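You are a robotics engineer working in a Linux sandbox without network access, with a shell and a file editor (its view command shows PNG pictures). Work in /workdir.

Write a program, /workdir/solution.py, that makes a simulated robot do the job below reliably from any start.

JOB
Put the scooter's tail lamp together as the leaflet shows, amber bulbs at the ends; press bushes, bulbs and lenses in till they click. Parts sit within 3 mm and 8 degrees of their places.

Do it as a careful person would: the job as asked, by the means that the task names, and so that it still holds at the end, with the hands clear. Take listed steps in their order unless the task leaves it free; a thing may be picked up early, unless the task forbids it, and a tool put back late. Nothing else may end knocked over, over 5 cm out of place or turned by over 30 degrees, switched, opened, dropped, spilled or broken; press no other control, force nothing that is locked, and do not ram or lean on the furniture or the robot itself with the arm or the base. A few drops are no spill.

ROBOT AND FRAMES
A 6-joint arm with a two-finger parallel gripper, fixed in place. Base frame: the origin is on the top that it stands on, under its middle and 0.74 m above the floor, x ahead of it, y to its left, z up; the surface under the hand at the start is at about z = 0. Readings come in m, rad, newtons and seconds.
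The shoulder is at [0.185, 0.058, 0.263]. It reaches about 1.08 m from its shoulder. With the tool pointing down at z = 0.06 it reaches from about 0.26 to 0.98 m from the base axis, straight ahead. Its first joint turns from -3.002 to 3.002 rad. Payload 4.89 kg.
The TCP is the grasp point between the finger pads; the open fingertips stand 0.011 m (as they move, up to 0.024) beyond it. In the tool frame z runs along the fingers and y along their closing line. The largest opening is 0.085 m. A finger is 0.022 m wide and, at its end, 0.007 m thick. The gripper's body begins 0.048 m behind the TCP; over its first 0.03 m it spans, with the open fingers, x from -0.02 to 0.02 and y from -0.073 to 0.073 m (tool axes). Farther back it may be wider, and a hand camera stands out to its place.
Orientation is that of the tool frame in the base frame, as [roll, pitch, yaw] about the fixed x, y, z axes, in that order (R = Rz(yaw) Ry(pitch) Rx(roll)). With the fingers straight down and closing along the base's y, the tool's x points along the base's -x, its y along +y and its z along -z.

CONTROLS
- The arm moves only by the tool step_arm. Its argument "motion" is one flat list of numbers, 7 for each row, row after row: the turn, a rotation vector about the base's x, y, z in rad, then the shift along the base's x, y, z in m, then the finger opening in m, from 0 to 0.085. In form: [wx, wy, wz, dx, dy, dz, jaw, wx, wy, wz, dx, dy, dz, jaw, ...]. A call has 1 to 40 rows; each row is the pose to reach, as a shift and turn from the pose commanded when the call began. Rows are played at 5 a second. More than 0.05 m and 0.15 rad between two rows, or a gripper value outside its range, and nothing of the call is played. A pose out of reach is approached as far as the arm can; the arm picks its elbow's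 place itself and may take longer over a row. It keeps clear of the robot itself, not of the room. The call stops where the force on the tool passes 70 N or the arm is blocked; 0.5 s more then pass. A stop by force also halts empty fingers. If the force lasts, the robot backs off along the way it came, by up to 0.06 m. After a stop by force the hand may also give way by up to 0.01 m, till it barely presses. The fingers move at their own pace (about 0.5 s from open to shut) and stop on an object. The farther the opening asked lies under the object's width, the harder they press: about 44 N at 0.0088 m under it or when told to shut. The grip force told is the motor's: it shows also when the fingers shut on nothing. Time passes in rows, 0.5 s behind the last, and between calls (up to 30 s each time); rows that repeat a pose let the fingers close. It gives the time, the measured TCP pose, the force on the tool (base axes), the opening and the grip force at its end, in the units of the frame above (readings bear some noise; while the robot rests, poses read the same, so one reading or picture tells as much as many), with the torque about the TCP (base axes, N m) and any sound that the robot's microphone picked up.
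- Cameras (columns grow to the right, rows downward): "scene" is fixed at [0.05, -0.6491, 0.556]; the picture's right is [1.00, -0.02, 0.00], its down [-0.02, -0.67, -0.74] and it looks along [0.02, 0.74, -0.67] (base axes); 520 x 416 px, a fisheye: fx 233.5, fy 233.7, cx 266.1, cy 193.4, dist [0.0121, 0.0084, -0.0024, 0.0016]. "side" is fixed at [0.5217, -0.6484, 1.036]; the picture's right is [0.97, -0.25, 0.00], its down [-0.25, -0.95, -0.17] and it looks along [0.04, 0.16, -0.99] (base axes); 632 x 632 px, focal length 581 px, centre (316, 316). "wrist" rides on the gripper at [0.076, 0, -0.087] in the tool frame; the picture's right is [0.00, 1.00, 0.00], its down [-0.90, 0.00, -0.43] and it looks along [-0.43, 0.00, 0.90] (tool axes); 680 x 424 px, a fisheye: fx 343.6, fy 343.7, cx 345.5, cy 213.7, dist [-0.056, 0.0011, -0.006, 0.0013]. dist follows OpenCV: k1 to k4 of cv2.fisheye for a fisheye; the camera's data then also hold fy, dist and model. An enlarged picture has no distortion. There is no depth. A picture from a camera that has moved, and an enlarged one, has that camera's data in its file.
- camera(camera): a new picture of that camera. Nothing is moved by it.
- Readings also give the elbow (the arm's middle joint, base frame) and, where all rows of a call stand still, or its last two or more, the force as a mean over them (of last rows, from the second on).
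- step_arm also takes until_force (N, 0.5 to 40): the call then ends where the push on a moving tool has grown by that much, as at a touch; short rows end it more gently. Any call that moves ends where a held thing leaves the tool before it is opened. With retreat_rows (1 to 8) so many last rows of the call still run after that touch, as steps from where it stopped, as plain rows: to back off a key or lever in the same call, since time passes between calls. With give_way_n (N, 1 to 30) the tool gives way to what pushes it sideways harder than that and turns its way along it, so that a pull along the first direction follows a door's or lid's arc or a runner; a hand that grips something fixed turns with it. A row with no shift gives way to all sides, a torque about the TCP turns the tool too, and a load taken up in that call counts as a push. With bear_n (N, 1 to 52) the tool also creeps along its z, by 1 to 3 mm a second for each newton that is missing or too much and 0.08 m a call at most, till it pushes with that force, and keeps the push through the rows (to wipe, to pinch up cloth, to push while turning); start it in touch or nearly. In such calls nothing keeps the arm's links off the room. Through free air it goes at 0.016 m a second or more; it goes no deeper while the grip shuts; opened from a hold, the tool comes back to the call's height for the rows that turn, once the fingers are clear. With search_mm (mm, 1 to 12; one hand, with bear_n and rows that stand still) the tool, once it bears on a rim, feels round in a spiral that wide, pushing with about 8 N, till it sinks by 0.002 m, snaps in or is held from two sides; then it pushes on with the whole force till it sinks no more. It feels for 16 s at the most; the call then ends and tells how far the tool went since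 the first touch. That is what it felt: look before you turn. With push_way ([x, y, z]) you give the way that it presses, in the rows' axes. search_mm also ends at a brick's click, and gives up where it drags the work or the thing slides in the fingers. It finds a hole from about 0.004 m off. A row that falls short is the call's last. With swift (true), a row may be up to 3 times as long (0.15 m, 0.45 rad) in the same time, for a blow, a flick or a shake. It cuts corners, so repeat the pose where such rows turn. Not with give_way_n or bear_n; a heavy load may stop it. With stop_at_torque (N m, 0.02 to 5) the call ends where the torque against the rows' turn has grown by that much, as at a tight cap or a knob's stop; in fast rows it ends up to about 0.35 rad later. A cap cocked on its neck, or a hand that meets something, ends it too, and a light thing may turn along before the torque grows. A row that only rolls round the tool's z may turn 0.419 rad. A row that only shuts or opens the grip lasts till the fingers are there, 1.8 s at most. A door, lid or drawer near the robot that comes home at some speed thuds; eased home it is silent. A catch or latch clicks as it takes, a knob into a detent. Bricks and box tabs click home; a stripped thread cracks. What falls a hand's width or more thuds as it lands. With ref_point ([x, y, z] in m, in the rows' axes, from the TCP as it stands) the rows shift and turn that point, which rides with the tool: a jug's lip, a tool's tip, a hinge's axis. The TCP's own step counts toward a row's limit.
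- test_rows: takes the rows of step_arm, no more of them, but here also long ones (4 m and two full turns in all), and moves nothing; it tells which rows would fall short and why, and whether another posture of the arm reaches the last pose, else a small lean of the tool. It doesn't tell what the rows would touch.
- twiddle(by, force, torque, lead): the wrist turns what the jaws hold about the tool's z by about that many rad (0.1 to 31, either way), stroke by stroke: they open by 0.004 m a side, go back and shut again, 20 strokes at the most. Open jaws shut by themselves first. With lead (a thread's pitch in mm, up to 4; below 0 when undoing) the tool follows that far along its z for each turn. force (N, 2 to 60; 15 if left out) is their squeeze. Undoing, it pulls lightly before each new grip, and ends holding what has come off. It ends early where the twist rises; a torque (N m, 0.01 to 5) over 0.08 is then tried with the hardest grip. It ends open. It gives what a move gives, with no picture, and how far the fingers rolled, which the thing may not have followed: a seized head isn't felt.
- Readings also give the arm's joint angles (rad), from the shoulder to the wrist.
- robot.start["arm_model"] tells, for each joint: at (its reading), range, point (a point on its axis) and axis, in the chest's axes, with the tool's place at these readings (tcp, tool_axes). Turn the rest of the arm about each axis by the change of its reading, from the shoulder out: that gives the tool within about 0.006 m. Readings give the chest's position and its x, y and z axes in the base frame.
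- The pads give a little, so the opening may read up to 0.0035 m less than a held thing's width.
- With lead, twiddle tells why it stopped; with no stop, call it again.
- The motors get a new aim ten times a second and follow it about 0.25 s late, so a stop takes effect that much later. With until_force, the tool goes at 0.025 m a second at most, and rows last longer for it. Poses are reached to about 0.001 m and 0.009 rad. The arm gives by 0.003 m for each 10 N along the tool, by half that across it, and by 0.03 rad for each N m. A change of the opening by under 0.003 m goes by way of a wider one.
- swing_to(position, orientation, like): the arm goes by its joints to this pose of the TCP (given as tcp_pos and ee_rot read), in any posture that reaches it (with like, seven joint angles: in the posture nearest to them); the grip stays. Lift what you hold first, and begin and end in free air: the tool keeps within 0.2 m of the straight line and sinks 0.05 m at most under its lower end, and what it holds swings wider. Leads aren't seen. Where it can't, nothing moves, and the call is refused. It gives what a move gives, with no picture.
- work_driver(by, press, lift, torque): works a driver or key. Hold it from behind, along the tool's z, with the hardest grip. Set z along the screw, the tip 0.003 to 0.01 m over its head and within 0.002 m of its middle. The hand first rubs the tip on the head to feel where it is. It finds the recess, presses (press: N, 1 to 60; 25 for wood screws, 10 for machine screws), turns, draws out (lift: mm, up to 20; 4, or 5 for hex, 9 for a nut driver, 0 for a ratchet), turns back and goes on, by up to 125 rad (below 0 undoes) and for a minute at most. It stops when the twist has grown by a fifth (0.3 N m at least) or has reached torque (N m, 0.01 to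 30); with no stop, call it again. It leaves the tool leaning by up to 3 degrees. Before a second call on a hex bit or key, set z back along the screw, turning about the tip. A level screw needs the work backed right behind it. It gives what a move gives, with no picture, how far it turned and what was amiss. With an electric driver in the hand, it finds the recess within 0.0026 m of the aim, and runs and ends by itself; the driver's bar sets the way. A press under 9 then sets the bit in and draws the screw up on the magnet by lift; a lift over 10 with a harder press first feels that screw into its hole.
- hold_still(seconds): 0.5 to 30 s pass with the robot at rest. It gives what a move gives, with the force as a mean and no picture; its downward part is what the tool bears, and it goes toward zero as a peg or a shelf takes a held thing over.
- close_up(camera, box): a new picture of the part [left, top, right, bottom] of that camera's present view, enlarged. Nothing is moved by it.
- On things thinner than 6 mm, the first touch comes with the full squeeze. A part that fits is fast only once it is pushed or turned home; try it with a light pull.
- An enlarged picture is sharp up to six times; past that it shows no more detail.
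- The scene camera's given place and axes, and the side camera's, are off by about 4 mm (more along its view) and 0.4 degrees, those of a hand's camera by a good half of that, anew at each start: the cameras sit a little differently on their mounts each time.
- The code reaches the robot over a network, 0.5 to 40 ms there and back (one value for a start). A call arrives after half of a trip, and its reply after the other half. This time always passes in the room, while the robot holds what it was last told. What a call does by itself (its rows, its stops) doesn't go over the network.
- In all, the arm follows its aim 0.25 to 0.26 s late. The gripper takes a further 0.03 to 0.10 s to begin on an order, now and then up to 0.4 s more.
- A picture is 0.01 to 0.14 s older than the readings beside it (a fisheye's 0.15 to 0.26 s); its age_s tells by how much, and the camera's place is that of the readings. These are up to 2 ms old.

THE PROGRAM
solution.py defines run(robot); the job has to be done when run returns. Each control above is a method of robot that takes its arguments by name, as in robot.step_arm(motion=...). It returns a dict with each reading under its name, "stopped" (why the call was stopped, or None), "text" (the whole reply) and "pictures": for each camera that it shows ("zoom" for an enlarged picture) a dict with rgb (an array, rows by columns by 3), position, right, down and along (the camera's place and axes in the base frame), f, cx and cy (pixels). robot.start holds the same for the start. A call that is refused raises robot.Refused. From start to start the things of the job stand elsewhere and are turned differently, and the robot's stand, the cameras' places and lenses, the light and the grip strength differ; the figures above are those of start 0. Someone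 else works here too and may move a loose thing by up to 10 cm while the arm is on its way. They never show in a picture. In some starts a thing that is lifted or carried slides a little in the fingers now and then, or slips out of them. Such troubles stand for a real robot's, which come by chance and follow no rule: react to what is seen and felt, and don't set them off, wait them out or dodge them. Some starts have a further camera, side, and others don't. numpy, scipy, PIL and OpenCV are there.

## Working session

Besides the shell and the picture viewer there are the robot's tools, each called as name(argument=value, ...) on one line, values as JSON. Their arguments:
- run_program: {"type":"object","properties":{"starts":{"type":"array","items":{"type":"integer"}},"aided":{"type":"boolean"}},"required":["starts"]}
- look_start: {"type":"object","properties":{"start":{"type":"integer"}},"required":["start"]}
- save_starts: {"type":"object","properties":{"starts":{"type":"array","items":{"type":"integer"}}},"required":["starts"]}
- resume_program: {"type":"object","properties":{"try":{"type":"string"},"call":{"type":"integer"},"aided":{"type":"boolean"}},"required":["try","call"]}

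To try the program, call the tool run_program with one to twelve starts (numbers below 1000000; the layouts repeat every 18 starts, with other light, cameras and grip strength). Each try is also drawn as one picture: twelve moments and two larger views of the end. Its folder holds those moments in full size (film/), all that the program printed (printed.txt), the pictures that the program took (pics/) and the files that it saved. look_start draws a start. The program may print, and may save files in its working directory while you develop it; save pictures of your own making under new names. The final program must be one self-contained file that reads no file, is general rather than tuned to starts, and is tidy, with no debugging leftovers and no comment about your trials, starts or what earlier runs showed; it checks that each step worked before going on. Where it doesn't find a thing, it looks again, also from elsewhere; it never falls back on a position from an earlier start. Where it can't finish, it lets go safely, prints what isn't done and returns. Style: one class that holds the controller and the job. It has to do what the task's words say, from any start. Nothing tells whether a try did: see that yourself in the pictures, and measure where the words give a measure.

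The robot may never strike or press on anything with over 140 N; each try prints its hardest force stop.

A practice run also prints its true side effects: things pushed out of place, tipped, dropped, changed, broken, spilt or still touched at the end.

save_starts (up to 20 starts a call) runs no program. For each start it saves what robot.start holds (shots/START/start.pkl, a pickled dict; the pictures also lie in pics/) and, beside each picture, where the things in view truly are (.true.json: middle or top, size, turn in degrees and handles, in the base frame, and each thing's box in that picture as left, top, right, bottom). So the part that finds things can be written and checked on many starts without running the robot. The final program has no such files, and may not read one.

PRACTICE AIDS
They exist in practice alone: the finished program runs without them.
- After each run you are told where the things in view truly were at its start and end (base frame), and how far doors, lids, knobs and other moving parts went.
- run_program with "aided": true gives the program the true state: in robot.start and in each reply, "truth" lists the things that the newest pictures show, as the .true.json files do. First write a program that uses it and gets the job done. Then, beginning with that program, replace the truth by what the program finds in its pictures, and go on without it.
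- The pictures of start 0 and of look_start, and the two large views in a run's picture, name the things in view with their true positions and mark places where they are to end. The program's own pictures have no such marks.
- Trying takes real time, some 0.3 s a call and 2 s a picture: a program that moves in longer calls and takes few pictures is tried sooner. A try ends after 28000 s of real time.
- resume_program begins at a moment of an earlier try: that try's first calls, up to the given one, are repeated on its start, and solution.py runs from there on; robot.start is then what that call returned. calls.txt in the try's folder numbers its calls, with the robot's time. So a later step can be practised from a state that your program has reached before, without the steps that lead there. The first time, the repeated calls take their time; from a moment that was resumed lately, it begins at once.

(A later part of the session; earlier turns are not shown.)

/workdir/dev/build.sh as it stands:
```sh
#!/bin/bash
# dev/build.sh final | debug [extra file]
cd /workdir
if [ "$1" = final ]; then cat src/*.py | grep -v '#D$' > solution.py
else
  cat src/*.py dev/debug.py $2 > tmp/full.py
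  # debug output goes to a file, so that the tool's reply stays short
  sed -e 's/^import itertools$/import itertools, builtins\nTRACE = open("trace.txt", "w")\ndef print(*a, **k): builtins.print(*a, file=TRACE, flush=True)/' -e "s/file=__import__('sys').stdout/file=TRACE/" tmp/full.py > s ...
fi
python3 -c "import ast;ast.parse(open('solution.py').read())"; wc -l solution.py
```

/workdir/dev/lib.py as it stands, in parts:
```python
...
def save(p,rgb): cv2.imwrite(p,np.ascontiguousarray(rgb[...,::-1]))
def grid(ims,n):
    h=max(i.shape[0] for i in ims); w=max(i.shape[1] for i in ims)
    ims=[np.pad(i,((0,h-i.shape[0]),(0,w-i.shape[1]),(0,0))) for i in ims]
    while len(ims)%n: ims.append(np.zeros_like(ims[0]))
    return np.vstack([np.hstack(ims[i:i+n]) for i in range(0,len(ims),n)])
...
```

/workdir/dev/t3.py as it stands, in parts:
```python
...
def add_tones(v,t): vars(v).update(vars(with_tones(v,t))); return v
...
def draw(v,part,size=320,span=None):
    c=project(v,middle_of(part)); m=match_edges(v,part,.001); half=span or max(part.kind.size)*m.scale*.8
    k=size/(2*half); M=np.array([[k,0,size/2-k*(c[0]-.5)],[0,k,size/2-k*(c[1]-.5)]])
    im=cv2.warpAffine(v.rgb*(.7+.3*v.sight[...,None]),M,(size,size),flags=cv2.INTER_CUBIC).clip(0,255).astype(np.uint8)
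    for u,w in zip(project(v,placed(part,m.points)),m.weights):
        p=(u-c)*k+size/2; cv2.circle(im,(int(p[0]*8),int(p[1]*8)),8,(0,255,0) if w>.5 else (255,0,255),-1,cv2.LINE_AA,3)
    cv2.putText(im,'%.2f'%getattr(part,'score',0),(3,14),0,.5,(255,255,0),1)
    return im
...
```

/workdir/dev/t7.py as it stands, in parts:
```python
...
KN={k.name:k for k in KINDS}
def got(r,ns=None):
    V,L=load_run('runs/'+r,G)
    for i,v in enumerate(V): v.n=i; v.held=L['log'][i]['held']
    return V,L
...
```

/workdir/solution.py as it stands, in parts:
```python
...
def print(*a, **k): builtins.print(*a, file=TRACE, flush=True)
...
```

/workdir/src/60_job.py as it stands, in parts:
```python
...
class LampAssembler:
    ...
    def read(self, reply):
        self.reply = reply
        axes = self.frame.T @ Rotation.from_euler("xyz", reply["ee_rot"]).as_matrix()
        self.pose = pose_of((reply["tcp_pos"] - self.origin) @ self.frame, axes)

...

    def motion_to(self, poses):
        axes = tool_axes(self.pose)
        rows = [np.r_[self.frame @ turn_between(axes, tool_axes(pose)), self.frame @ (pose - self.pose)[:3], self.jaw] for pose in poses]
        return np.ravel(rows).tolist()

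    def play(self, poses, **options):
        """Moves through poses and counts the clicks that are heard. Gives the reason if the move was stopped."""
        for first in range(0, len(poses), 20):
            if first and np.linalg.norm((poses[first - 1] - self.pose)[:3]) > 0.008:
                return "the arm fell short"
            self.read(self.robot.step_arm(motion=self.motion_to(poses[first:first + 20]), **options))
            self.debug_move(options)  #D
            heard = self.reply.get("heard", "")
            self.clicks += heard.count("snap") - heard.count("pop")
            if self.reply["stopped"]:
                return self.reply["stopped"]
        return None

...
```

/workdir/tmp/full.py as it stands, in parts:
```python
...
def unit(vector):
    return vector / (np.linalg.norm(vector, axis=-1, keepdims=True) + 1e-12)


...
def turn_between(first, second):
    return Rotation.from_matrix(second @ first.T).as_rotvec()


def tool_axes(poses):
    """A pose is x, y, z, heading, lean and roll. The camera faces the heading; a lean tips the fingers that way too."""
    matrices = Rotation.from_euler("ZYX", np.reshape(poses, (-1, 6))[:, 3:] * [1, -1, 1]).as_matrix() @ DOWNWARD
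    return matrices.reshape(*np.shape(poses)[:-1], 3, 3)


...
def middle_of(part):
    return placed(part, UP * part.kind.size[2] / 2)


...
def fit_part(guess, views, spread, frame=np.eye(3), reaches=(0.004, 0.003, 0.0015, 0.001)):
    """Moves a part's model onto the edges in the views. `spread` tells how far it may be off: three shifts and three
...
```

```bash
cd /workdir; cut -c1-170 runs/035_start56/trace.txt | sed -n '7,46p'
```

```text
   examined NONE [3, 4]
   examined [6, 7] [296.1 207.2   8.5] z [0.1  0.88 0.46] [0.89 0.9 ]  
  drag [0.292 0.206 0.058 6.021 0.6   0.7  ] [-0.01  -0.039  0.   ]
  down [ -0.5   0.4 -17.5] [-0.1, -0.3, 0.6]
  drawn [-10.1 -38.  -18. ] [-0.3, 0.3, -0.3]
   examined [8, 9] [289.3 189.6   8.6] z [-0.5  -0.72  0.47] [0.87 0.97]  
  grasp [ 0.28   0.177  0.029 -2.181 -0.785  0.   ] 0.03 0.0041 2.85
   pregrasp [10] [289.4 189.7   8.6] z [-0.5  -0.72  0.47] [0.88] moved [0.1 0.1 0. ] 
  grip [ 0.2 -0.1 -0.3] 0.017 25.8 held [-3.3 -0.3 25.4]
   inhand 11 | 0.74 [0.4 0.1 0. ] [ 0. -0. -0.] | 0.94 [-1.3  0.2  2.2] [ 0.  -4.6 -0. ] 
  set down at [ 0.15  -0.154  0.033  3.665  0.285  0.   ]
  touched [ 0.7 -0.7  0.5] [-1.1, -0.5, -0.6]
   examined [12, 13] [ 140.9 -159.9    9. ] z [ 0. -0.  1.] [0.98 0.97]  
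  grasp [ 0.141 -0.16   0.034  3.403  0.     0.   ] 0.03 0.0097 0.0
   pregrasp [14] [ 141.1 -160.     9. ] z [ 0. -0.  1.] [0.97] moved [ 0.2 -0.1  0. ] 
  grip [ 0.2 -0.9 -0.5] 0.0179 28.6 held [ 0.1 -0.9 24.6]
   inhand 15 | 0.72 [-0.6  0.1 -0. ] [ 0. -0.  0.] | 0.88 [-0.3  0.3 -0.5] [ 0.  -3.2  0. ] 
  search 2 from [ 0.4  0.1 10.9] to [-0.1 -0.7  0.1] 2 [0.2, -0.3, 0.7] 0.0179 stopped in row 8: it sank and 
CPU 7 s, 70 moves, 16 pictures ['246948', '171188']
```

```bash
cd /workdir; python3 - <<'E'
p='src/60_job.py'; s=open(p).read()
a=s.index("    def motion_to(self, poses):"); b=s.index("    def play(self, poses, **options):")
new='''    def motion_to(self, poses):
        """The rows that lead through poses; their turns count on past half a revolution."""
        axes, spin, rows = tool_axes(self.pose), np.zeros(3), []
        for pose in poses:
            short = turn_between(axes, tool_axes(pose))
            spin = min(short, short - 2 * np.pi * unit(short), key=lambda way: np.linalg.norm(way - spin))
            rows += [*self.frame @ spin, *self.frame @ (pose - self.pose)[:3], self.jaw]
        return [float(value) for value in rows]

'''
open(p,'w').write(s[:a]+new+s[b:])
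E
dev/build.sh debug; rm -rf runs/00[4-9]_* runs/01[0-2]_*
```

```text
1588 solution.py
```

run_program(starts=[66,67,68,69,70,71,72,73,77])

```text
start 66: the program ran to its end; ended at 677 s after 614 calls; force stops 0; side effects: none; picture: runs/036_start66/film.png
truly, at the start (base frame, m): square reflector middle [0.357, -0.252, 0.012], turned -164.0 degrees; square grey seal middle [0.46, -0.058, 0.011], turned -43.0 degrees; long reflector middle [0.251, -0.217, 0.012], turned 118.0 degrees; long grey seal middle [0.654, -0.189, 0.011], turned -49.0 degrees; square reflector middle [0.424, -0.462, 0.012], turned -179.0 degrees; square grey seal middle [0.542, -0.112, 0.011], turned -68.0 degrees; amber lens middle [0.733, -0.458, 0.014], turned 101.0 degrees; amber flasher bulb middle [0.49, -0.351, 0.023], turned -45.0 degrees; red lens middle [0.889, -0.415, 0.014], turned 33.0 degrees; clear stop bulb middle [0.506, -0.444, 0.017], turned 13.0 degrees; clear stop bulb middle [0.385, -0.349, 0.017], turned 163.0 degrees; amber lens middle [0.649, -0.515, 0.014], turned -84.0 degrees; amber flasher bulb middle [0.526, -0.387, 0.023], turned -45.0 degrees; blue mounting bush middle [0.475, -0.277, 0.009], turned -179.0 degrees; blue mounting bush middle [0.71, -0.294, 0.009], turned -15.0 degrees; tail lamp leaflet middle [0.777, -0.101, 0.133], turned -46.0 degrees
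truly, at the end (base frame, m): square reflector middle [0.636, -0.355, 0.032], turned -135.0 degrees; square grey seal middle [0.636, -0.355, 0.036], turned -45.0 degrees; long reflector middle [0.578, -0.298, 0.032], turned 135.0 degrees; long grey seal middle [0.578, -0.298, 0.036], turned -45.0 degrees; square reflector middle [0.522, -0.241, 0.032], turned 135.0 degrees; square grey seal middle [0.521, -0.241, 0.036], turned -45.0 degrees; amber lens middle [0.521, -0.241, 0.051], turned 135.0 degrees; amber flasher bulb middle [0.521, -0.241, 0.04], turned -30.0 degrees; red lens middle [0.579, -0.298, 0.051], turned -45.0 degrees; clear stop bulb middle [0.564, -0.284, 0.04], turned 28.0 degrees; clear stop bulb middle [0.593, -0.312, 0.04], turned 178.0 degrees; amber lens middle [0.636, -0.355, 0.051], turned -45.0 degrees; amber flasher bulb middle [0.636, -0.355, 0.04], turned -32.0 degrees; blue mounting bush middle [0.656, -0.309, 0.024], turned -179.0 degrees; blue mounting bush middle [0.568, -0.221, 0.024], turned -45.0 degrees; bulb holder block middle [0.508, -0.369, 0.009], turned -45.0 degrees

start 67: the program ran to its end; ended at 698 s after 642 calls; force stops 0; side effects: none; picture: runs/036_start67/film.png
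truly, at the start (base frame, m): square reflector middle [0.377, -0.076, 0.012], turned -150.0 degrees; square grey seal middle [0.53, 0.001, 0.011], turned -46.0 degrees; long reflector middle [0.427, -0.181, 0.012], turned 8.0 degrees; long grey seal middle [0.681, -0.157, 0.011], turned -43.0 degrees; square reflector middle [0.288, -0.121, 0.012], turned -148.0 degrees; square grey seal middle [0.58, -0.074, 0.011], turned -57.0 degrees; amber lens middle [0.604, -0.49, 0.014], turned 101.0 degrees; amber flasher bulb middle [0.525, -0.316, 0.023], turned -45.0 degrees; red lens middle [0.779, -0.452, 0.014], turned -31.0 degrees; clear stop bulb middle [0.612, -0.331, 0.017], turned -150.0 degrees; clear stop bulb middle [0.433, -0.303, 0.017], turned -99.0 degrees; amber lens middle [0.516, -0.428, 0.014], turned 74.0 degrees; amber flasher bulb middle [0.541, -0.267, 0.017], turned -36.0 degrees; blue mounting bush middle [0.631, -0.642, 0.009], turned -98.0 degrees; blue mounting bush middle [0.717, -0.5, 0.009], turned 26.0 degrees; bulb holder block middle [0.543, -0.334, 0.009], turned -45.0 degrees
truly, at the end (base frame, m): square reflector middle [0.557, -0.206, 0.032], turned 135.0 degrees; square grey seal middle [0.671, -0.32, 0.035], turned -45.0 degrees; long reflector middle [0.614, -0.263, 0.032], turned -45.0 degrees; long grey seal middle [0.614, -0.263, 0.035], turned -45.0 degrees; square grey seal middle [0.556, -0.205, 0.035], turned -45.0 degrees; amber lens middle [0.671, -0.32, 0.051], turned 45.0 degrees; amber flasher bulb middle [0.671, -0.32, 0.04], turned -30.0 degrees; red lens middle [0.614, -0.263, 0.051], turned -45.0 degrees; clear stop bulb middle [0.6, -0.249, 0.04], turned 119.0 degrees; amber lens middle [0.556, -0.206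, 0.051], turned 45.0 degrees; amber flasher bulb middle [0.556, -0.206, 0.04], turned 56.0 degrees; blue mounting bush middle [0.603, -0.186, 0.024], turned 22.0 degrees; blue mounting bush middle [0.691, -0.274, 0.024], turned 42.0 degrees; bulb holder block middle [0.543, -0.334, 0.009], turned -45.0 degrees; seal rest middle [0.681, -0.157, 0.005], turned -43.0 degrees; seal rest middle [0.58, -0.074, 0.005], turned -57.0 degrees

start 68: the program ran to its end; ended at 686 s after 608 calls; force stops 0; side effects: none; picture: runs/036_start68/film.png
truly, at the start (base frame, m): square reflector middle [0.468, -0.418, 0.012], turned -35.0 degrees; square grey seal middle [0.477, -0.101, 0.011], turned -51.0 degrees; long reflector middle [0.413, -0.271, 0.012], turned 58.0 degrees; long grey seal middle [0.686, -0.222, 0.011], turned -45.0 degrees; square reflector middle [0.382, -0.169, 0.012], turned -147.0 degrees; square grey seal middle [0.558, -0.15, 0.011], turned -53.0 degrees; amber lens middle [0.746, -0.567, 0.014], turned -73.0 degrees; amber flasher bulb middle [0.545, -0.489, 0.017], turned -99.0 degrees; red lens middle [0.835, -0.504, 0.014], turned 174.0 degrees; clear stop bulb middle [0.686, -0.605, 0.017], turned -71.0 degrees; clear stop bulb middle [0.49, -0.351, 0.023], turned -45.0 degrees; amber lens middle [0.623, -0.656, 0.014], turned -45.0 degrees; amber flasher bulb middle [0.635, -0.429, 0.017], turned 125.0 degrees; blue mounting bush middle [0.561, -0.358, 0.009], turned 174.0 degrees; blue mounting bush middle [0.74, -0.303, 0.009], turned 84.0 degrees; red pole washer middle [0.284, -0.11, 0.019], turned -45.0 degrees
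truly, at the end (base frame, m): square reflector middle [0.557, -0.276, 0.032], turned 135.0 degrees; square grey seal middle [0.671, -0.391, 0.035], turned -45.0 degrees; long reflector middle [0.614, -0.334, 0.032], turned 135.0 degrees; long grey seal middle [0.614, -0.333, 0.036], turned -45.0 degrees; square reflector middle [0.671, -0.391, 0.032], turned -134.0 degrees; square grey seal middle [0.556, -0.277, 0.036], turned -45.0 degrees; amber lens middle [0.556, -0.276, 0.051], turned 45.0 degrees; amber flasher bulb middle [0.671, -0.391, 0.04], turned -84.0 degrees; red lens middle [0.614, -0.334, 0.051], turned 135.0 degrees; clear stop bulb middle [0.628, -0.348, 0.04], turned -145.0 degrees; clear stop bulb middle [0.6, -0.32, 0.04], turned -30.0 degrees; amber lens middle [0.671, -0.391, 0.051], turned -135.0 degrees; amber flasher bulb middle [0.556, -0.276, 0.04], turned 50.0 degrees; blue mounting bush middle [0.603, -0.257, 0.024], turned -7.0 degrees; blue mounting bush middle [0.691, -0.344, 0.024], turned 70.0 degrees; bulb holder block middle [0.543, -0.404, 0.009], turned -45.0 degrees

start 69: the program ran to its end; ended at 686 s after 605 calls; force stops 0; side effects: none; picture: runs/036_start69/film.png
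truly, at the start (base frame, m): square reflector middle [0.394, -0.167, 0.012], turned -88.0 degrees; square grey seal middle [0.554, -0.113, 0.011], turned -48.0 degrees; long reflector middle [0.48, -0.251, 0.012], turned -93.0 degrees; long grey seal middle [0.7, -0.242, 0.011], turned -44.0 degrees; square reflector middle [0.353, -0.386, 0.012], turned -50.0 degrees; square grey seal middle [0.619, -0.169, 0.011], turned -46.0 degrees; amber lens middle [0.777, -0.343, 0.014], turned -97.0 degrees; amber flasher bulb middle [0.556, -0.361, 0.017], turned 17.0 degrees; red lens middle [0.825, -0.502, 0.014], turned -78.0 degrees; clear stop bulb middle [0.647, -0.538, 0.017], turned 135.0 degrees; clear stop bulb middle [0.471, -0.48, 0.017], turned 43.0 degrees; amber lens middle [0.736, -0.665, 0.014], turned -4.0 degrees; amber flasher bulb middle [0.673, -0.593, 0.017], turned 81.0 degrees; blue mounting bush middle [0.617, -0.413, 0.009], turned -172.0 degrees; blue mounting bush middle [0.602, -0.59, 0.009], turned 60.0 degrees
truly, at the end (base frame, m): square reflector middle [0.707, -0.426, 0.032], turned -46.0 degrees; square grey seal middle [0.706, -0.426, 0.036], turned -45.0 degrees; long reflector middle [0.649, -0.368, 0.032], turned -45.0 degrees; long grey seal middle [0.649, -0.369, 0.035], turned -45.0 degrees; square reflector middle [0.592, -0.312, 0.032], turned -135.0 degrees; square grey seal middle [0.592, -0.312, 0.036], turned -45.0 degrees; amber lens middle [0.592, -0.312, 0.051], turned -45.0 degrees; amber flasher bulb middle [0.592, -0.312, 0.04], turned -58.0 degrees; red lens middle [0.649, -0.369, 0.051], turned -45.0 degrees; clear stop bulb middle [0.635, -0.355, 0.04], turned 165.0 degrees; clear stop bulb middle [0.663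, -0.383, 0.04], turned 59.0 degrees; amber lens middle [0.707, -0.426, 0.051], turned -135.0 degrees; amber flasher bulb middle [0.707, -0.426, 0.04], turned 19.0 degrees; blue mounting bush middle [0.639, -0.292, 0.024], turned 8.0 degrees; blue mounting bush middle [0.726, -0.379, 0.024], turned 90.0 degrees; bulb holder block middle [0.579, -0.44, 0.009], turned -45.0 degrees

start 70: the program ran to its end; ended at 705 s after 633 calls; force stops 0; side effects: none; picture: runs/036_start70/film.png
truly, at the start (base frame, m): square reflector middle [0.347, -0.279, 0.012], turned -90.0 degrees; square grey seal middle [0.444, -0.014, 0.011], turned -23.0 degrees; long reflector middle [0.41, -0.151, 0.012], turned 123.0 degrees; long grey seal middle [0.622, -0.166, 0.011], turned -50.0 degrees; square reflector middle [0.357, -0.073, 0.012], turned 67.0 degrees; square grey seal middle [0.507, -0.095, 0.011], turned -70.0 degrees; amber lens middle [0.618, -0.484, 0.014], turned 143.0 degrees; amber flasher bulb middle [0.53, -0.324, 0.017], turned -14.0 degrees; red lens middle [0.753, -0.436, 0.014], turned 146.0 degrees; clear stop bulb middle [0.522, -0.501, 0.017], turned 138.0 degrees; clear stop bulb middle [0.433, -0.267, 0.017], turned 90.0 degrees; amber lens middle [0.585, -0.612, 0.014], turned 64.0 degrees; amber flasher bulb middle [0.469, -0.486, 0.017], turned -135.0 degrees; blue mounting bush middle [0.91, -0.396, 0.009], turned -108.0 degrees; blue mounting bush middle [0.677, -0.527, 0.009], turned -78.0 degrees; seal rest middle [0.444, -0.014, 0.005], turned -23.0 degrees
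truly, at the end (base frame, m): square reflector middle [0.521, -0.24, 0.032], turned 45.0 degrees; square grey seal middle [0.636, -0.355, 0.035], turned -44.0 degrees; long reflector middle [0.579, -0.298, 0.032], turned 135.0 degrees; long grey seal middle [0.579, -0.298, 0.035], turned -45.0 degrees; square reflector middle [0.636, -0.355, 0.032], turned 45.0 degrees; square grey seal middle [0.521, -0.241, 0.036], turned -45.0 degrees; amber lens middle [0.521, -0.241, 0.051], turned 136.0 degrees; amber flasher bulb middle [0.521, -0.241, 0.04], turned -104.0 degrees; red lens middle [0.579, -0.298, 0.051], turned 136.0 degrees; clear stop bulb middle [0.564, -0.284, 0.04], turned 93.0 degrees; clear stop bulb middle [0.593, -0.312, 0.04], turned 104.0 degrees; amber lens middle [0.636, -0.355, 0.051], turned -44.0 degrees; amber flasher bulb middle [0.636, -0.355, 0.04], turned -150.0 degrees; blue mounting bush middle [0.656, -0.309, 0.024], turned 164.0 degrees; blue mounting bush middle [0.568, -0.221, 0.024], turned -108.0 degrees; bulb holder block middle [0.508, -0.369, 0.009], turned -45.0 degrees

start 71: the program ran to its end; ended at 820 s after 735 calls; force stops 0; side effects: none; picture: runs/036_start71/film.png
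truly, at the start (base frame, m): square reflector middle [0.431, -0.193, 0.012], turned 176.0 degrees; square grey seal middle [0.641, -0.063, 0.011], turned -37.0 degrees; long reflector middle [0.58, -0.177, 0.012], turned 43.0 degrees; long grey seal middle [0.828, -0.229, 0.011], turned -47.0 degrees; square reflector middle [0.454, -0.358, 0.012], turned 143.0 degrees; square grey seal middle [0.73, -0.141, 0.011], turned -66.0 degrees; amber lens middle [0.872, -0.486, 0.014], turned -47.0 degrees; amber flasher bulb middle [0.589, -0.45, 0.017], turned 0.0 degrees; red lens middle [0.749, -0.572, 0.014], turned 128.0 degrees; clear stop bulb middle [0.655, -0.459, 0.017], turned 72.0 degrees; clear stop bulb middle [0.618, -0.238, 0.017], turned -116.0 degrees; amber lens middle [0.627, -0.524, 0.014], turned -120.0 degrees; amber flasher bulb middle [0.708, -0.43, 0.023], turned -46.0 degrees; blue mounting bush middle [0.878, -0.609, 0.009], turned -132.0 degrees; blue mounting bush middle [0.891, -0.315, 0.009], turned -63.0 degrees; seal rest middle [0.641, -0.063, 0.005], turned -37.0 degrees
truly, at the end (base frame, m): square reflector middle [0.812, -0.391, 0.032], turned -135.0 degrees; square grey seal middle [0.813, -0.39, 0.036], turned -45.0 degrees; long reflector middle [0.755, -0.333, 0.032], turned 135.0 degrees; long grey seal middle [0.755, -0.334, 0.035], turned -45.0 degrees; square reflector middle [0.698, -0.276, 0.032], turned 45.0 degrees; square grey seal middle [0.698, -0.276, 0.035], turned -45.0 degrees; amber lens middle [0.698, -0.276, 0.051], turned -45.0 degrees; amber flasher bulb middle [0.813, -0.391, 0.04], turned 71.0 degrees; red lens middle [0.755, -0.333, 0.051], turned 135.0 degrees; clear stop bulb middle [0.741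, -0.319, 0.04], turned 86.0 degrees; clear stop bulb middle [0.769, -0.348, 0.04], turned -116.0 degrees; amber lens middle [0.813, -0.391, 0.051], turned -45.0 degrees; amber flasher bulb middle [0.698, -0.276, 0.04], turned -37.0 degrees; blue mounting bush middle [0.745, -0.256, 0.024], turned -42.0 degrees; blue mounting bush middle [0.832, -0.344, 0.024], turned -31.0 degrees; bulb holder block middle [0.69, -0.412, 0.009], turned -46.0 degrees

start 72: the program ran to its end; ended at 604 s after 543 calls; force stops 0; side effects: none; picture: runs/036_start72/film.png
truly, at the start (base frame, m): square reflector middle [0.46, -0.466, 0.012], turned -14.0 degrees; square grey seal middle [0.505, -0.056, 0.011], turned -14.0 degrees; long reflector middle [0.393, -0.214, 0.012], turned -109.0 degrees; long grey seal middle [0.68, -0.22, 0.011], turned -36.0 degrees; square reflector middle [0.351, -0.344, 0.012], turned 4.0 degrees; square grey seal middle [0.554, -0.138, 0.011], turned -43.0 degrees; amber lens middle [0.683, -0.668, 0.014], turned -165.0 degrees; amber flasher bulb middle [0.496, -0.203, 0.017], turned -151.0 degrees; red lens middle [0.739, -0.507, 0.014], turned -34.0 degrees; clear stop bulb middle [0.625, -0.426, 0.017], turned -146.0 degrees; clear stop bulb middle [0.443, -0.293, 0.017], turned -49.0 degrees; amber lens middle [0.562, -0.583, 0.014], turned -76.0 degrees; amber flasher bulb middle [0.542, -0.429, 0.023], turned -49.0 degrees; blue mounting bush middle [0.806, -0.317, 0.009], turned 121.0 degrees; blue mounting bush middle [0.822, -0.498, 0.009], turned -174.0 degrees; red pole washer middle [0.284, -0.11, 0.019], turned -45.0 degrees
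truly, at the end (base frame, m): square reflector middle [0.556, -0.276, 0.032], turned -45.0 degrees; square grey seal middle [0.671, -0.391, 0.035], turned -45.0 degrees; long reflector middle [0.614, -0.333, 0.032], turned -45.0 degrees; long grey seal middle [0.614, -0.334, 0.036], turned -46.0 degrees; square reflector middle [0.671, -0.39, 0.032], turned 45.0 degrees; square grey seal middle [0.557, -0.276, 0.036], turned -45.0 degrees; amber lens middle [0.671, -0.391, 0.051], turned 135.0 degrees; amber flasher bulb middle [0.671, -0.391, 0.04], turned -151.0 degrees; red lens middle [0.614, -0.334, 0.051], turned -45.0 degrees; clear stop bulb middle [0.6, -0.319, 0.04], turned 137.0 degrees; clear stop bulb middle [0.628, -0.348, 0.04], turned -33.0 degrees; amber lens middle [0.557, -0.276, 0.051], turned -135.0 degrees; amber flasher bulb middle [0.557, -0.276, 0.04], turned -35.0 degrees; blue mounting bush middle [0.691, -0.344, 0.024], turned -179.0 degrees; blue mounting bush middle [0.603, -0.256, 0.024], turned -144.0 degrees; bulb holder block middle [0.526, -0.41, 0.009], turned -49.0 degrees

start 73: the program ran to its end; ended at 724 s after 644 calls; force stops 0; side effects: none; picture: runs/036_start73/film.png
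truly, at the start (base frame, m): square reflector middle [0.287, -0.229, 0.012], turned -104.0 degrees; square grey seal middle [0.526, -0.081, 0.011], turned -73.0 degrees; long reflector middle [0.456, -0.192, 0.012], turned 137.0 degrees; long grey seal middle [0.708, -0.246, 0.011], turned -50.0 degrees; square reflector middle [0.431, -0.273, 0.012], turned 120.0 degrees; square grey seal middle [0.608, -0.171, 0.011], turned -45.0 degrees; amber lens middle [0.635, -0.632, 0.014], turned -48.0 degrees; amber flasher bulb middle [0.537, -0.458, 0.017], turned 155.0 degrees; red lens middle [0.806, -0.517, 0.014], turned -49.0 degrees; clear stop bulb middle [0.691, -0.534, 0.017], turned 61.0 degrees; clear stop bulb middle [0.449, -0.389, 0.017], turned 162.0 degrees; amber lens middle [0.757, -0.599, 0.014], turned -16.0 degrees; amber flasher bulb middle [0.658, -0.573, 0.017], turned -76.0 degrees; blue mounting bush middle [0.864, -0.486, 0.009], turned -35.0 degrees; blue mounting bush middle [0.596, -0.526, 0.009], turned 79.0 degrees; bulb holder block middle [0.579, -0.44, 0.009], turned -45.0 degrees
truly, at the end (base frame, m): square reflector middle [0.707, -0.426, 0.032], turned -45.0 degrees; square grey seal middle [0.706, -0.426, 0.036], turned -45.0 degrees; long reflector middle [0.649, -0.369, 0.032], turned 135.0 degrees; long grey seal middle [0.65, -0.368, 0.036], turned -45.0 degrees; square reflector middle [0.592, -0.311, 0.032], turned -135.0 degrees; square grey seal middle [0.592, -0.312, 0.036], turned -45.0 degrees; amber lens middle [0.707, -0.426, 0.051], turned -135.0 degrees; amber flasher bulb middle [0.592, -0.312, 0.04], turned 156.0 degrees; red lens middle [0.649, -0.369, 0.051], turned -45.0 degrees; clear stop bulb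 middle [0.635, -0.355, 0.04], turned 106.0 degrees; clear stop bulb middle [0.663, -0.383, 0.04], turned 177.0 degrees; amber lens middle [0.592, -0.312, 0.051], turned 45.0 degrees; amber flasher bulb middle [0.707, -0.426, 0.04], turned -16.0 degrees; blue mounting bush middle [0.639, -0.292, 0.024], turned -80.0 degrees; blue mounting bush middle [0.726, -0.379, 0.024], turned 155.0 degrees; bulb holder block middle [0.579, -0.44, 0.009], turned -45.0 degrees

start 77: the program ran to its end; ended at 837 s after 764 calls; force stops 0; side effects: none; picture: runs/036_start77/film.png
truly, at the start (base frame, m): square reflector middle [0.509, -0.384, 0.012], turned 32.0 degrees; square grey seal middle [0.623, -0.105, 0.011], turned -28.0 degrees; long reflector middle [0.576, -0.256, 0.012], turned 35.0 degrees; long grey seal middle [0.825, -0.246, 0.011], turned -45.0 degrees; square reflector middle [0.418, -0.421, 0.012], turned -112.0 degrees; square grey seal middle [0.697, -0.15, 0.011], turned -47.0 degrees; amber lens middle [0.59, -0.485, 0.014], turned -131.0 degrees; amber flasher bulb middle [0.67, -0.383, 0.023], turned -59.0 degrees; red lens middle [0.878, -0.478, 0.014], turned -129.0 degrees; clear stop bulb middle [0.654, -0.536, 0.017], turned -71.0 degrees; clear stop bulb middle [0.596, -0.321, 0.017], turned -11.0 degrees; amber lens middle [0.846, -0.667, 0.014], turned 109.0 degrees; amber flasher bulb middle [0.696, -0.426, 0.023], turned -59.0 degrees; blue mounting bush middle [0.855, -0.426, 0.009], turned 44.0 degrees; blue mounting bush middle [0.93, -0.331, 0.009], turned 18.0 degrees; bulb holder block middle [0.683, -0.405, 0.009], turned -59.0 degrees
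truly, at the end (base frame, m): square reflector middle [0.698, -0.276, 0.032], turned 46.0 degrees; square grey seal middle [0.812, -0.391, 0.036], turned -45.0 degrees; long reflector middle [0.755, -0.334, 0.032], turned 135.0 degrees; long grey seal middle [0.825, -0.246, 0.011], turned -45.0 degrees; square reflector middle [0.812, -0.391, 0.032], turned -45.0 degrees; square grey seal middle [0.698, -0.276, 0.036], turned -45.0 degrees; amber lens middle [0.59, -0.485, 0.014], turned -131.0 degrees; amber flasher bulb middle [0.698, -0.276, 0.04], turned -44.0 degrees; red lens middle [0.878, -0.478, 0.014], turned -129.0 degrees; clear stop bulb middle [0.741, -0.319, 0.04], turned -87.0 degrees; clear stop bulb middle [0.769, -0.348, 0.04], turned 4.0 degrees; amber lens middle [0.846, -0.667, 0.014], turned 109.0 degrees; amber flasher bulb middle [0.813, -0.391, 0.04], turned -44.0 degrees; blue mounting bush middle [0.832, -0.344, 0.024], turned -15.0 degrees; blue mounting bush middle [0.745, -0.256, 0.024], turned -26.0 degrees; bulb holder block middle [0.683, -0.405, 0.009], turned -59.0 degrees
```

```bash
cd /workdir; sed -n '/square seal -0.081/,$p' runs/036_start77/trace.txt | cut -c1-170; grep -B6 -A6 'finger met' runs/036_start73/trace.txt | cut -c1-150;  grep -B4 -A4 'slipped' runs/036_start67/trace.txt | cut -c1-150
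```

```text
== square seal -0.081 587.6
   (call 533)
   examined [101, 102] [-170.8   88.    10.5] z [ 0. -0.  1.] [1.   0.96]  
  grasp [-0.171  0.088  0.025  6.239  0.     0.   ] 0.072 0.006 0.03
   pregrasp [103] [-170.7   88.    10.5] z [0. 0. 1.] [0.98] moved [0.1 0.  0. ] 
  grip [ 0.4  0.3 -0.1] 0.0593 11.6 held [ 0.5 -0.4 14.7]
   inhand 104 | 0.65 [ 1.1 -0.1 -0. ] [-0. -0.  0.] | 0.69 [ 1.5 -0.  -1.3] [-0.1 -1.2  0.2] 
  lowered to [-0.2 -0.5  6.1] [-0.6, -0.4, 0.4]
  search 2 from [-0.2 -0.5  6.1] to [-0.1  0.4  2.6] 6 [-0.2, 1.1, 0.7] 0.0595 stopped in row 8: it sank and 
   seat [105, 106] [-80.9   0.1  36.7] z [0.03 0.01 1.  ] [0.99 0.96] moved [0.1 0.1 1.2] 
== square seal 0.081 629.8
   (call 574)
   examined [107, 108] [-254.8   67.3   10.9] z [0. 0. 1.] [1.   0.97]  
  grasp [-0.255  0.067  0.026  0.301  0.     0.   ] 0.072 0.0064 0.03
   pregrasp [109] [-255.1   67.2   10.9] z [0. 0. 1.] [0.98] moved [-0.2 -0.   0. ] 
  grip [ 0.2 -0.   0.7] 0.0593 14.0 held [ 0.2  0.2 15.5]
   inhand 110 | 0.78 [ 0. -0.  0.] [-0.  0.  0.] | 0.88 [ 1.3 -0.1 -0.4] [-0.1 -1.3  0.1] 
  lowered to [-1.1 -0.2  6.2] [0.1, 0.6, 0.4]
  search 2 from [-1.1 -0.2  6.2] to [-0.8 -0.7  1.8] 6 [0.3, -1.4, 1.3] 0.0593 stopped in row 8: it sank and 
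   seat [111, 112] [80.2 -0.1 37.6] z [-0.07  0.02  1.  ] [0.96 0.64] moved [-0.8 -0.1  2.1] 
   examined NONE [113, 114]
   examined [118, 119] [80.6 -0.4 35.2] z [ 0.01 -0.01  1.  ] [0.9  0.88]  
   examined NONE [120, 121]
   examined NONE [141, 142]
   examined NONE [143, 144]
   examined NONE [145, 146]
Stopped: no square seal was found. Not in place: square seal, long seal, amber lens, amber lens, red lens
CPU 104 s, 434 moves, 163 pictures ['347216', '272512']
  search 2 from [ 0.5 -0.2  5.5] to [-0.1 -0.3  0.2] 7 [-0.3, 0.4, 0.7] 0.0578 stopped in row 7: it sank and 
== amber lens 0.081 636.2
   (call 561)
   examined [99, 100] [ 175.8 -196.7   13.6] z [-0.  0.  1.] [0.99 0.91]  
  grasp [ 0.176 -0.197  0.03   1.521  0.     0.   ] 0.071 0.01 0.05
   pregrasp [101] [ 176.1 -196.8   13.6] z [-0.  0.  1.] [0.94] moved [ 0.3 -0.  -0. ] 
amber lens: a finger met something; trying again
   examined [102, 103] [ 229.6 -204.3   13.6] z [ 0. -0.  1.] [0.99 0.98]  
  grasp [ 0.23  -0.202  0.03   1.519  0.     0.   ] 0.071 0.0038 1.08
   pregrasp [104] [ 229.7 -204.4   13.6] z [ 0. -0.  1.] [0.9] moved [ 0.2 -0.1  0. ] 
  grip [ 0.2  0.3 -0.5] 0.058 29.6 held [ 2.3  0.1 15.6]
   inhand 105 | 0.84 [0.6 0.  0. ] [ 0.  0. -0.] | 0.90 [ 0.3 -0.   0.2] [0.1 0.9 0. ] 
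  search 2 from [-0.2 -0.4  6.2] to [-0.4 -0.4  0.3] 8 [0.5, 1.5, 0.1] 0.058 stopped in row 7: it sank and 
  grasp [-0.19  -0.075  0.041  0.933  0.     0.   ] 0.06 0.0191 0.12
   pregrasp [59] [-189.7  -74.2   12.1] z [ 0. -0.  1.] [0.94] moved [0.3 0.4 0. ] 
  grip [-0.   0.  -0.1] 0.0467 10.1 held [ 0.   0.1 28.6]
     [323 s]  stopped in row 7: the held thing left the tool; the commande 0.0417
long reflector: it slipped out of the fingers; trying again
   examined [61, 62] [-188.2  -72.4   12. ] z [0. 0. 1.] [0.98 0.97]  
  grasp [-0.188 -0.072  0.041  1.013  0.     0.   ] 0.06 0.0159 0.02
   pregrasp [63] [-188.   -72.1   12. ] z [0. 0. 1.] [0.94] moved [0.2 0.4 0. ] 
  grip [-0.3 -0.1 -0.5] 0.0469 9.6 held [-0.1 -0.1 28.2]
```

```bash
cd /workdir; cat > dev/t28.py <<'E'
import sys; sys.path.insert(0,'dev')
from t7 import *
V,L=got('036_start77'); k=KN['square seal']; ideal=Record(kind=k,position=np.array([.081,0,.034]),axes=np.eye(3)); I=[]
for ns in ((111,112),(118,119),(120,121),(145,146)):
    vs=[add_tones(V[n],L['tint']) for n in ns]
    p=fit_part(ideal,vs,(0.002, 0.002, 0.002, 0.05, 0.05, 0.05), reaches=(0.002, 0.0015, 0.001))
    print(ns,middle_of(p)*1e3,p.axes[:,2],np.array(p.scores),p.score,[round(np.degrees(np.arccos(-v.axes[2,2]))) for v in vs],[round(np.linalg.norm(v.position-ideal.position),2) for v in vs])
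    I+=[draw(v,p,300) for v in vs]
save('tmp/a.png',grid(I,4))
E
OMP_NUM_THREADS=1 python3 dev/t28.py
```

```text
(111, 112) [80.2  -0.21 36.59] [-0.    0.02  1.  ] [0.99 0.61] 0.6036935435404825 [0, 26] [np.float64(0.2), np.float64(0.2)]
(118, 119) [80.57 -0.39 35.41] [ 0.01 -0.01  1.  ] [0.92 0.9 ] 0.8882678084340822 [0, 26] [np.float64(0.18), np.float64(0.18)]
(120, 121) [80.46 -0.3  35.95] [ 0.01 -0.02  1.  ] [0.96 0.61] 0.6061662322369469 [1, 26] [np.float64(0.2), np.float64(0.2)]
(145, 146) [80.93 -0.23 36.24] [-0.    0.01  1.  ] [0.98 0.77] 0.7562618630894207 [0, 25] [np.float64(0.2), np.float64(0.19)]
```

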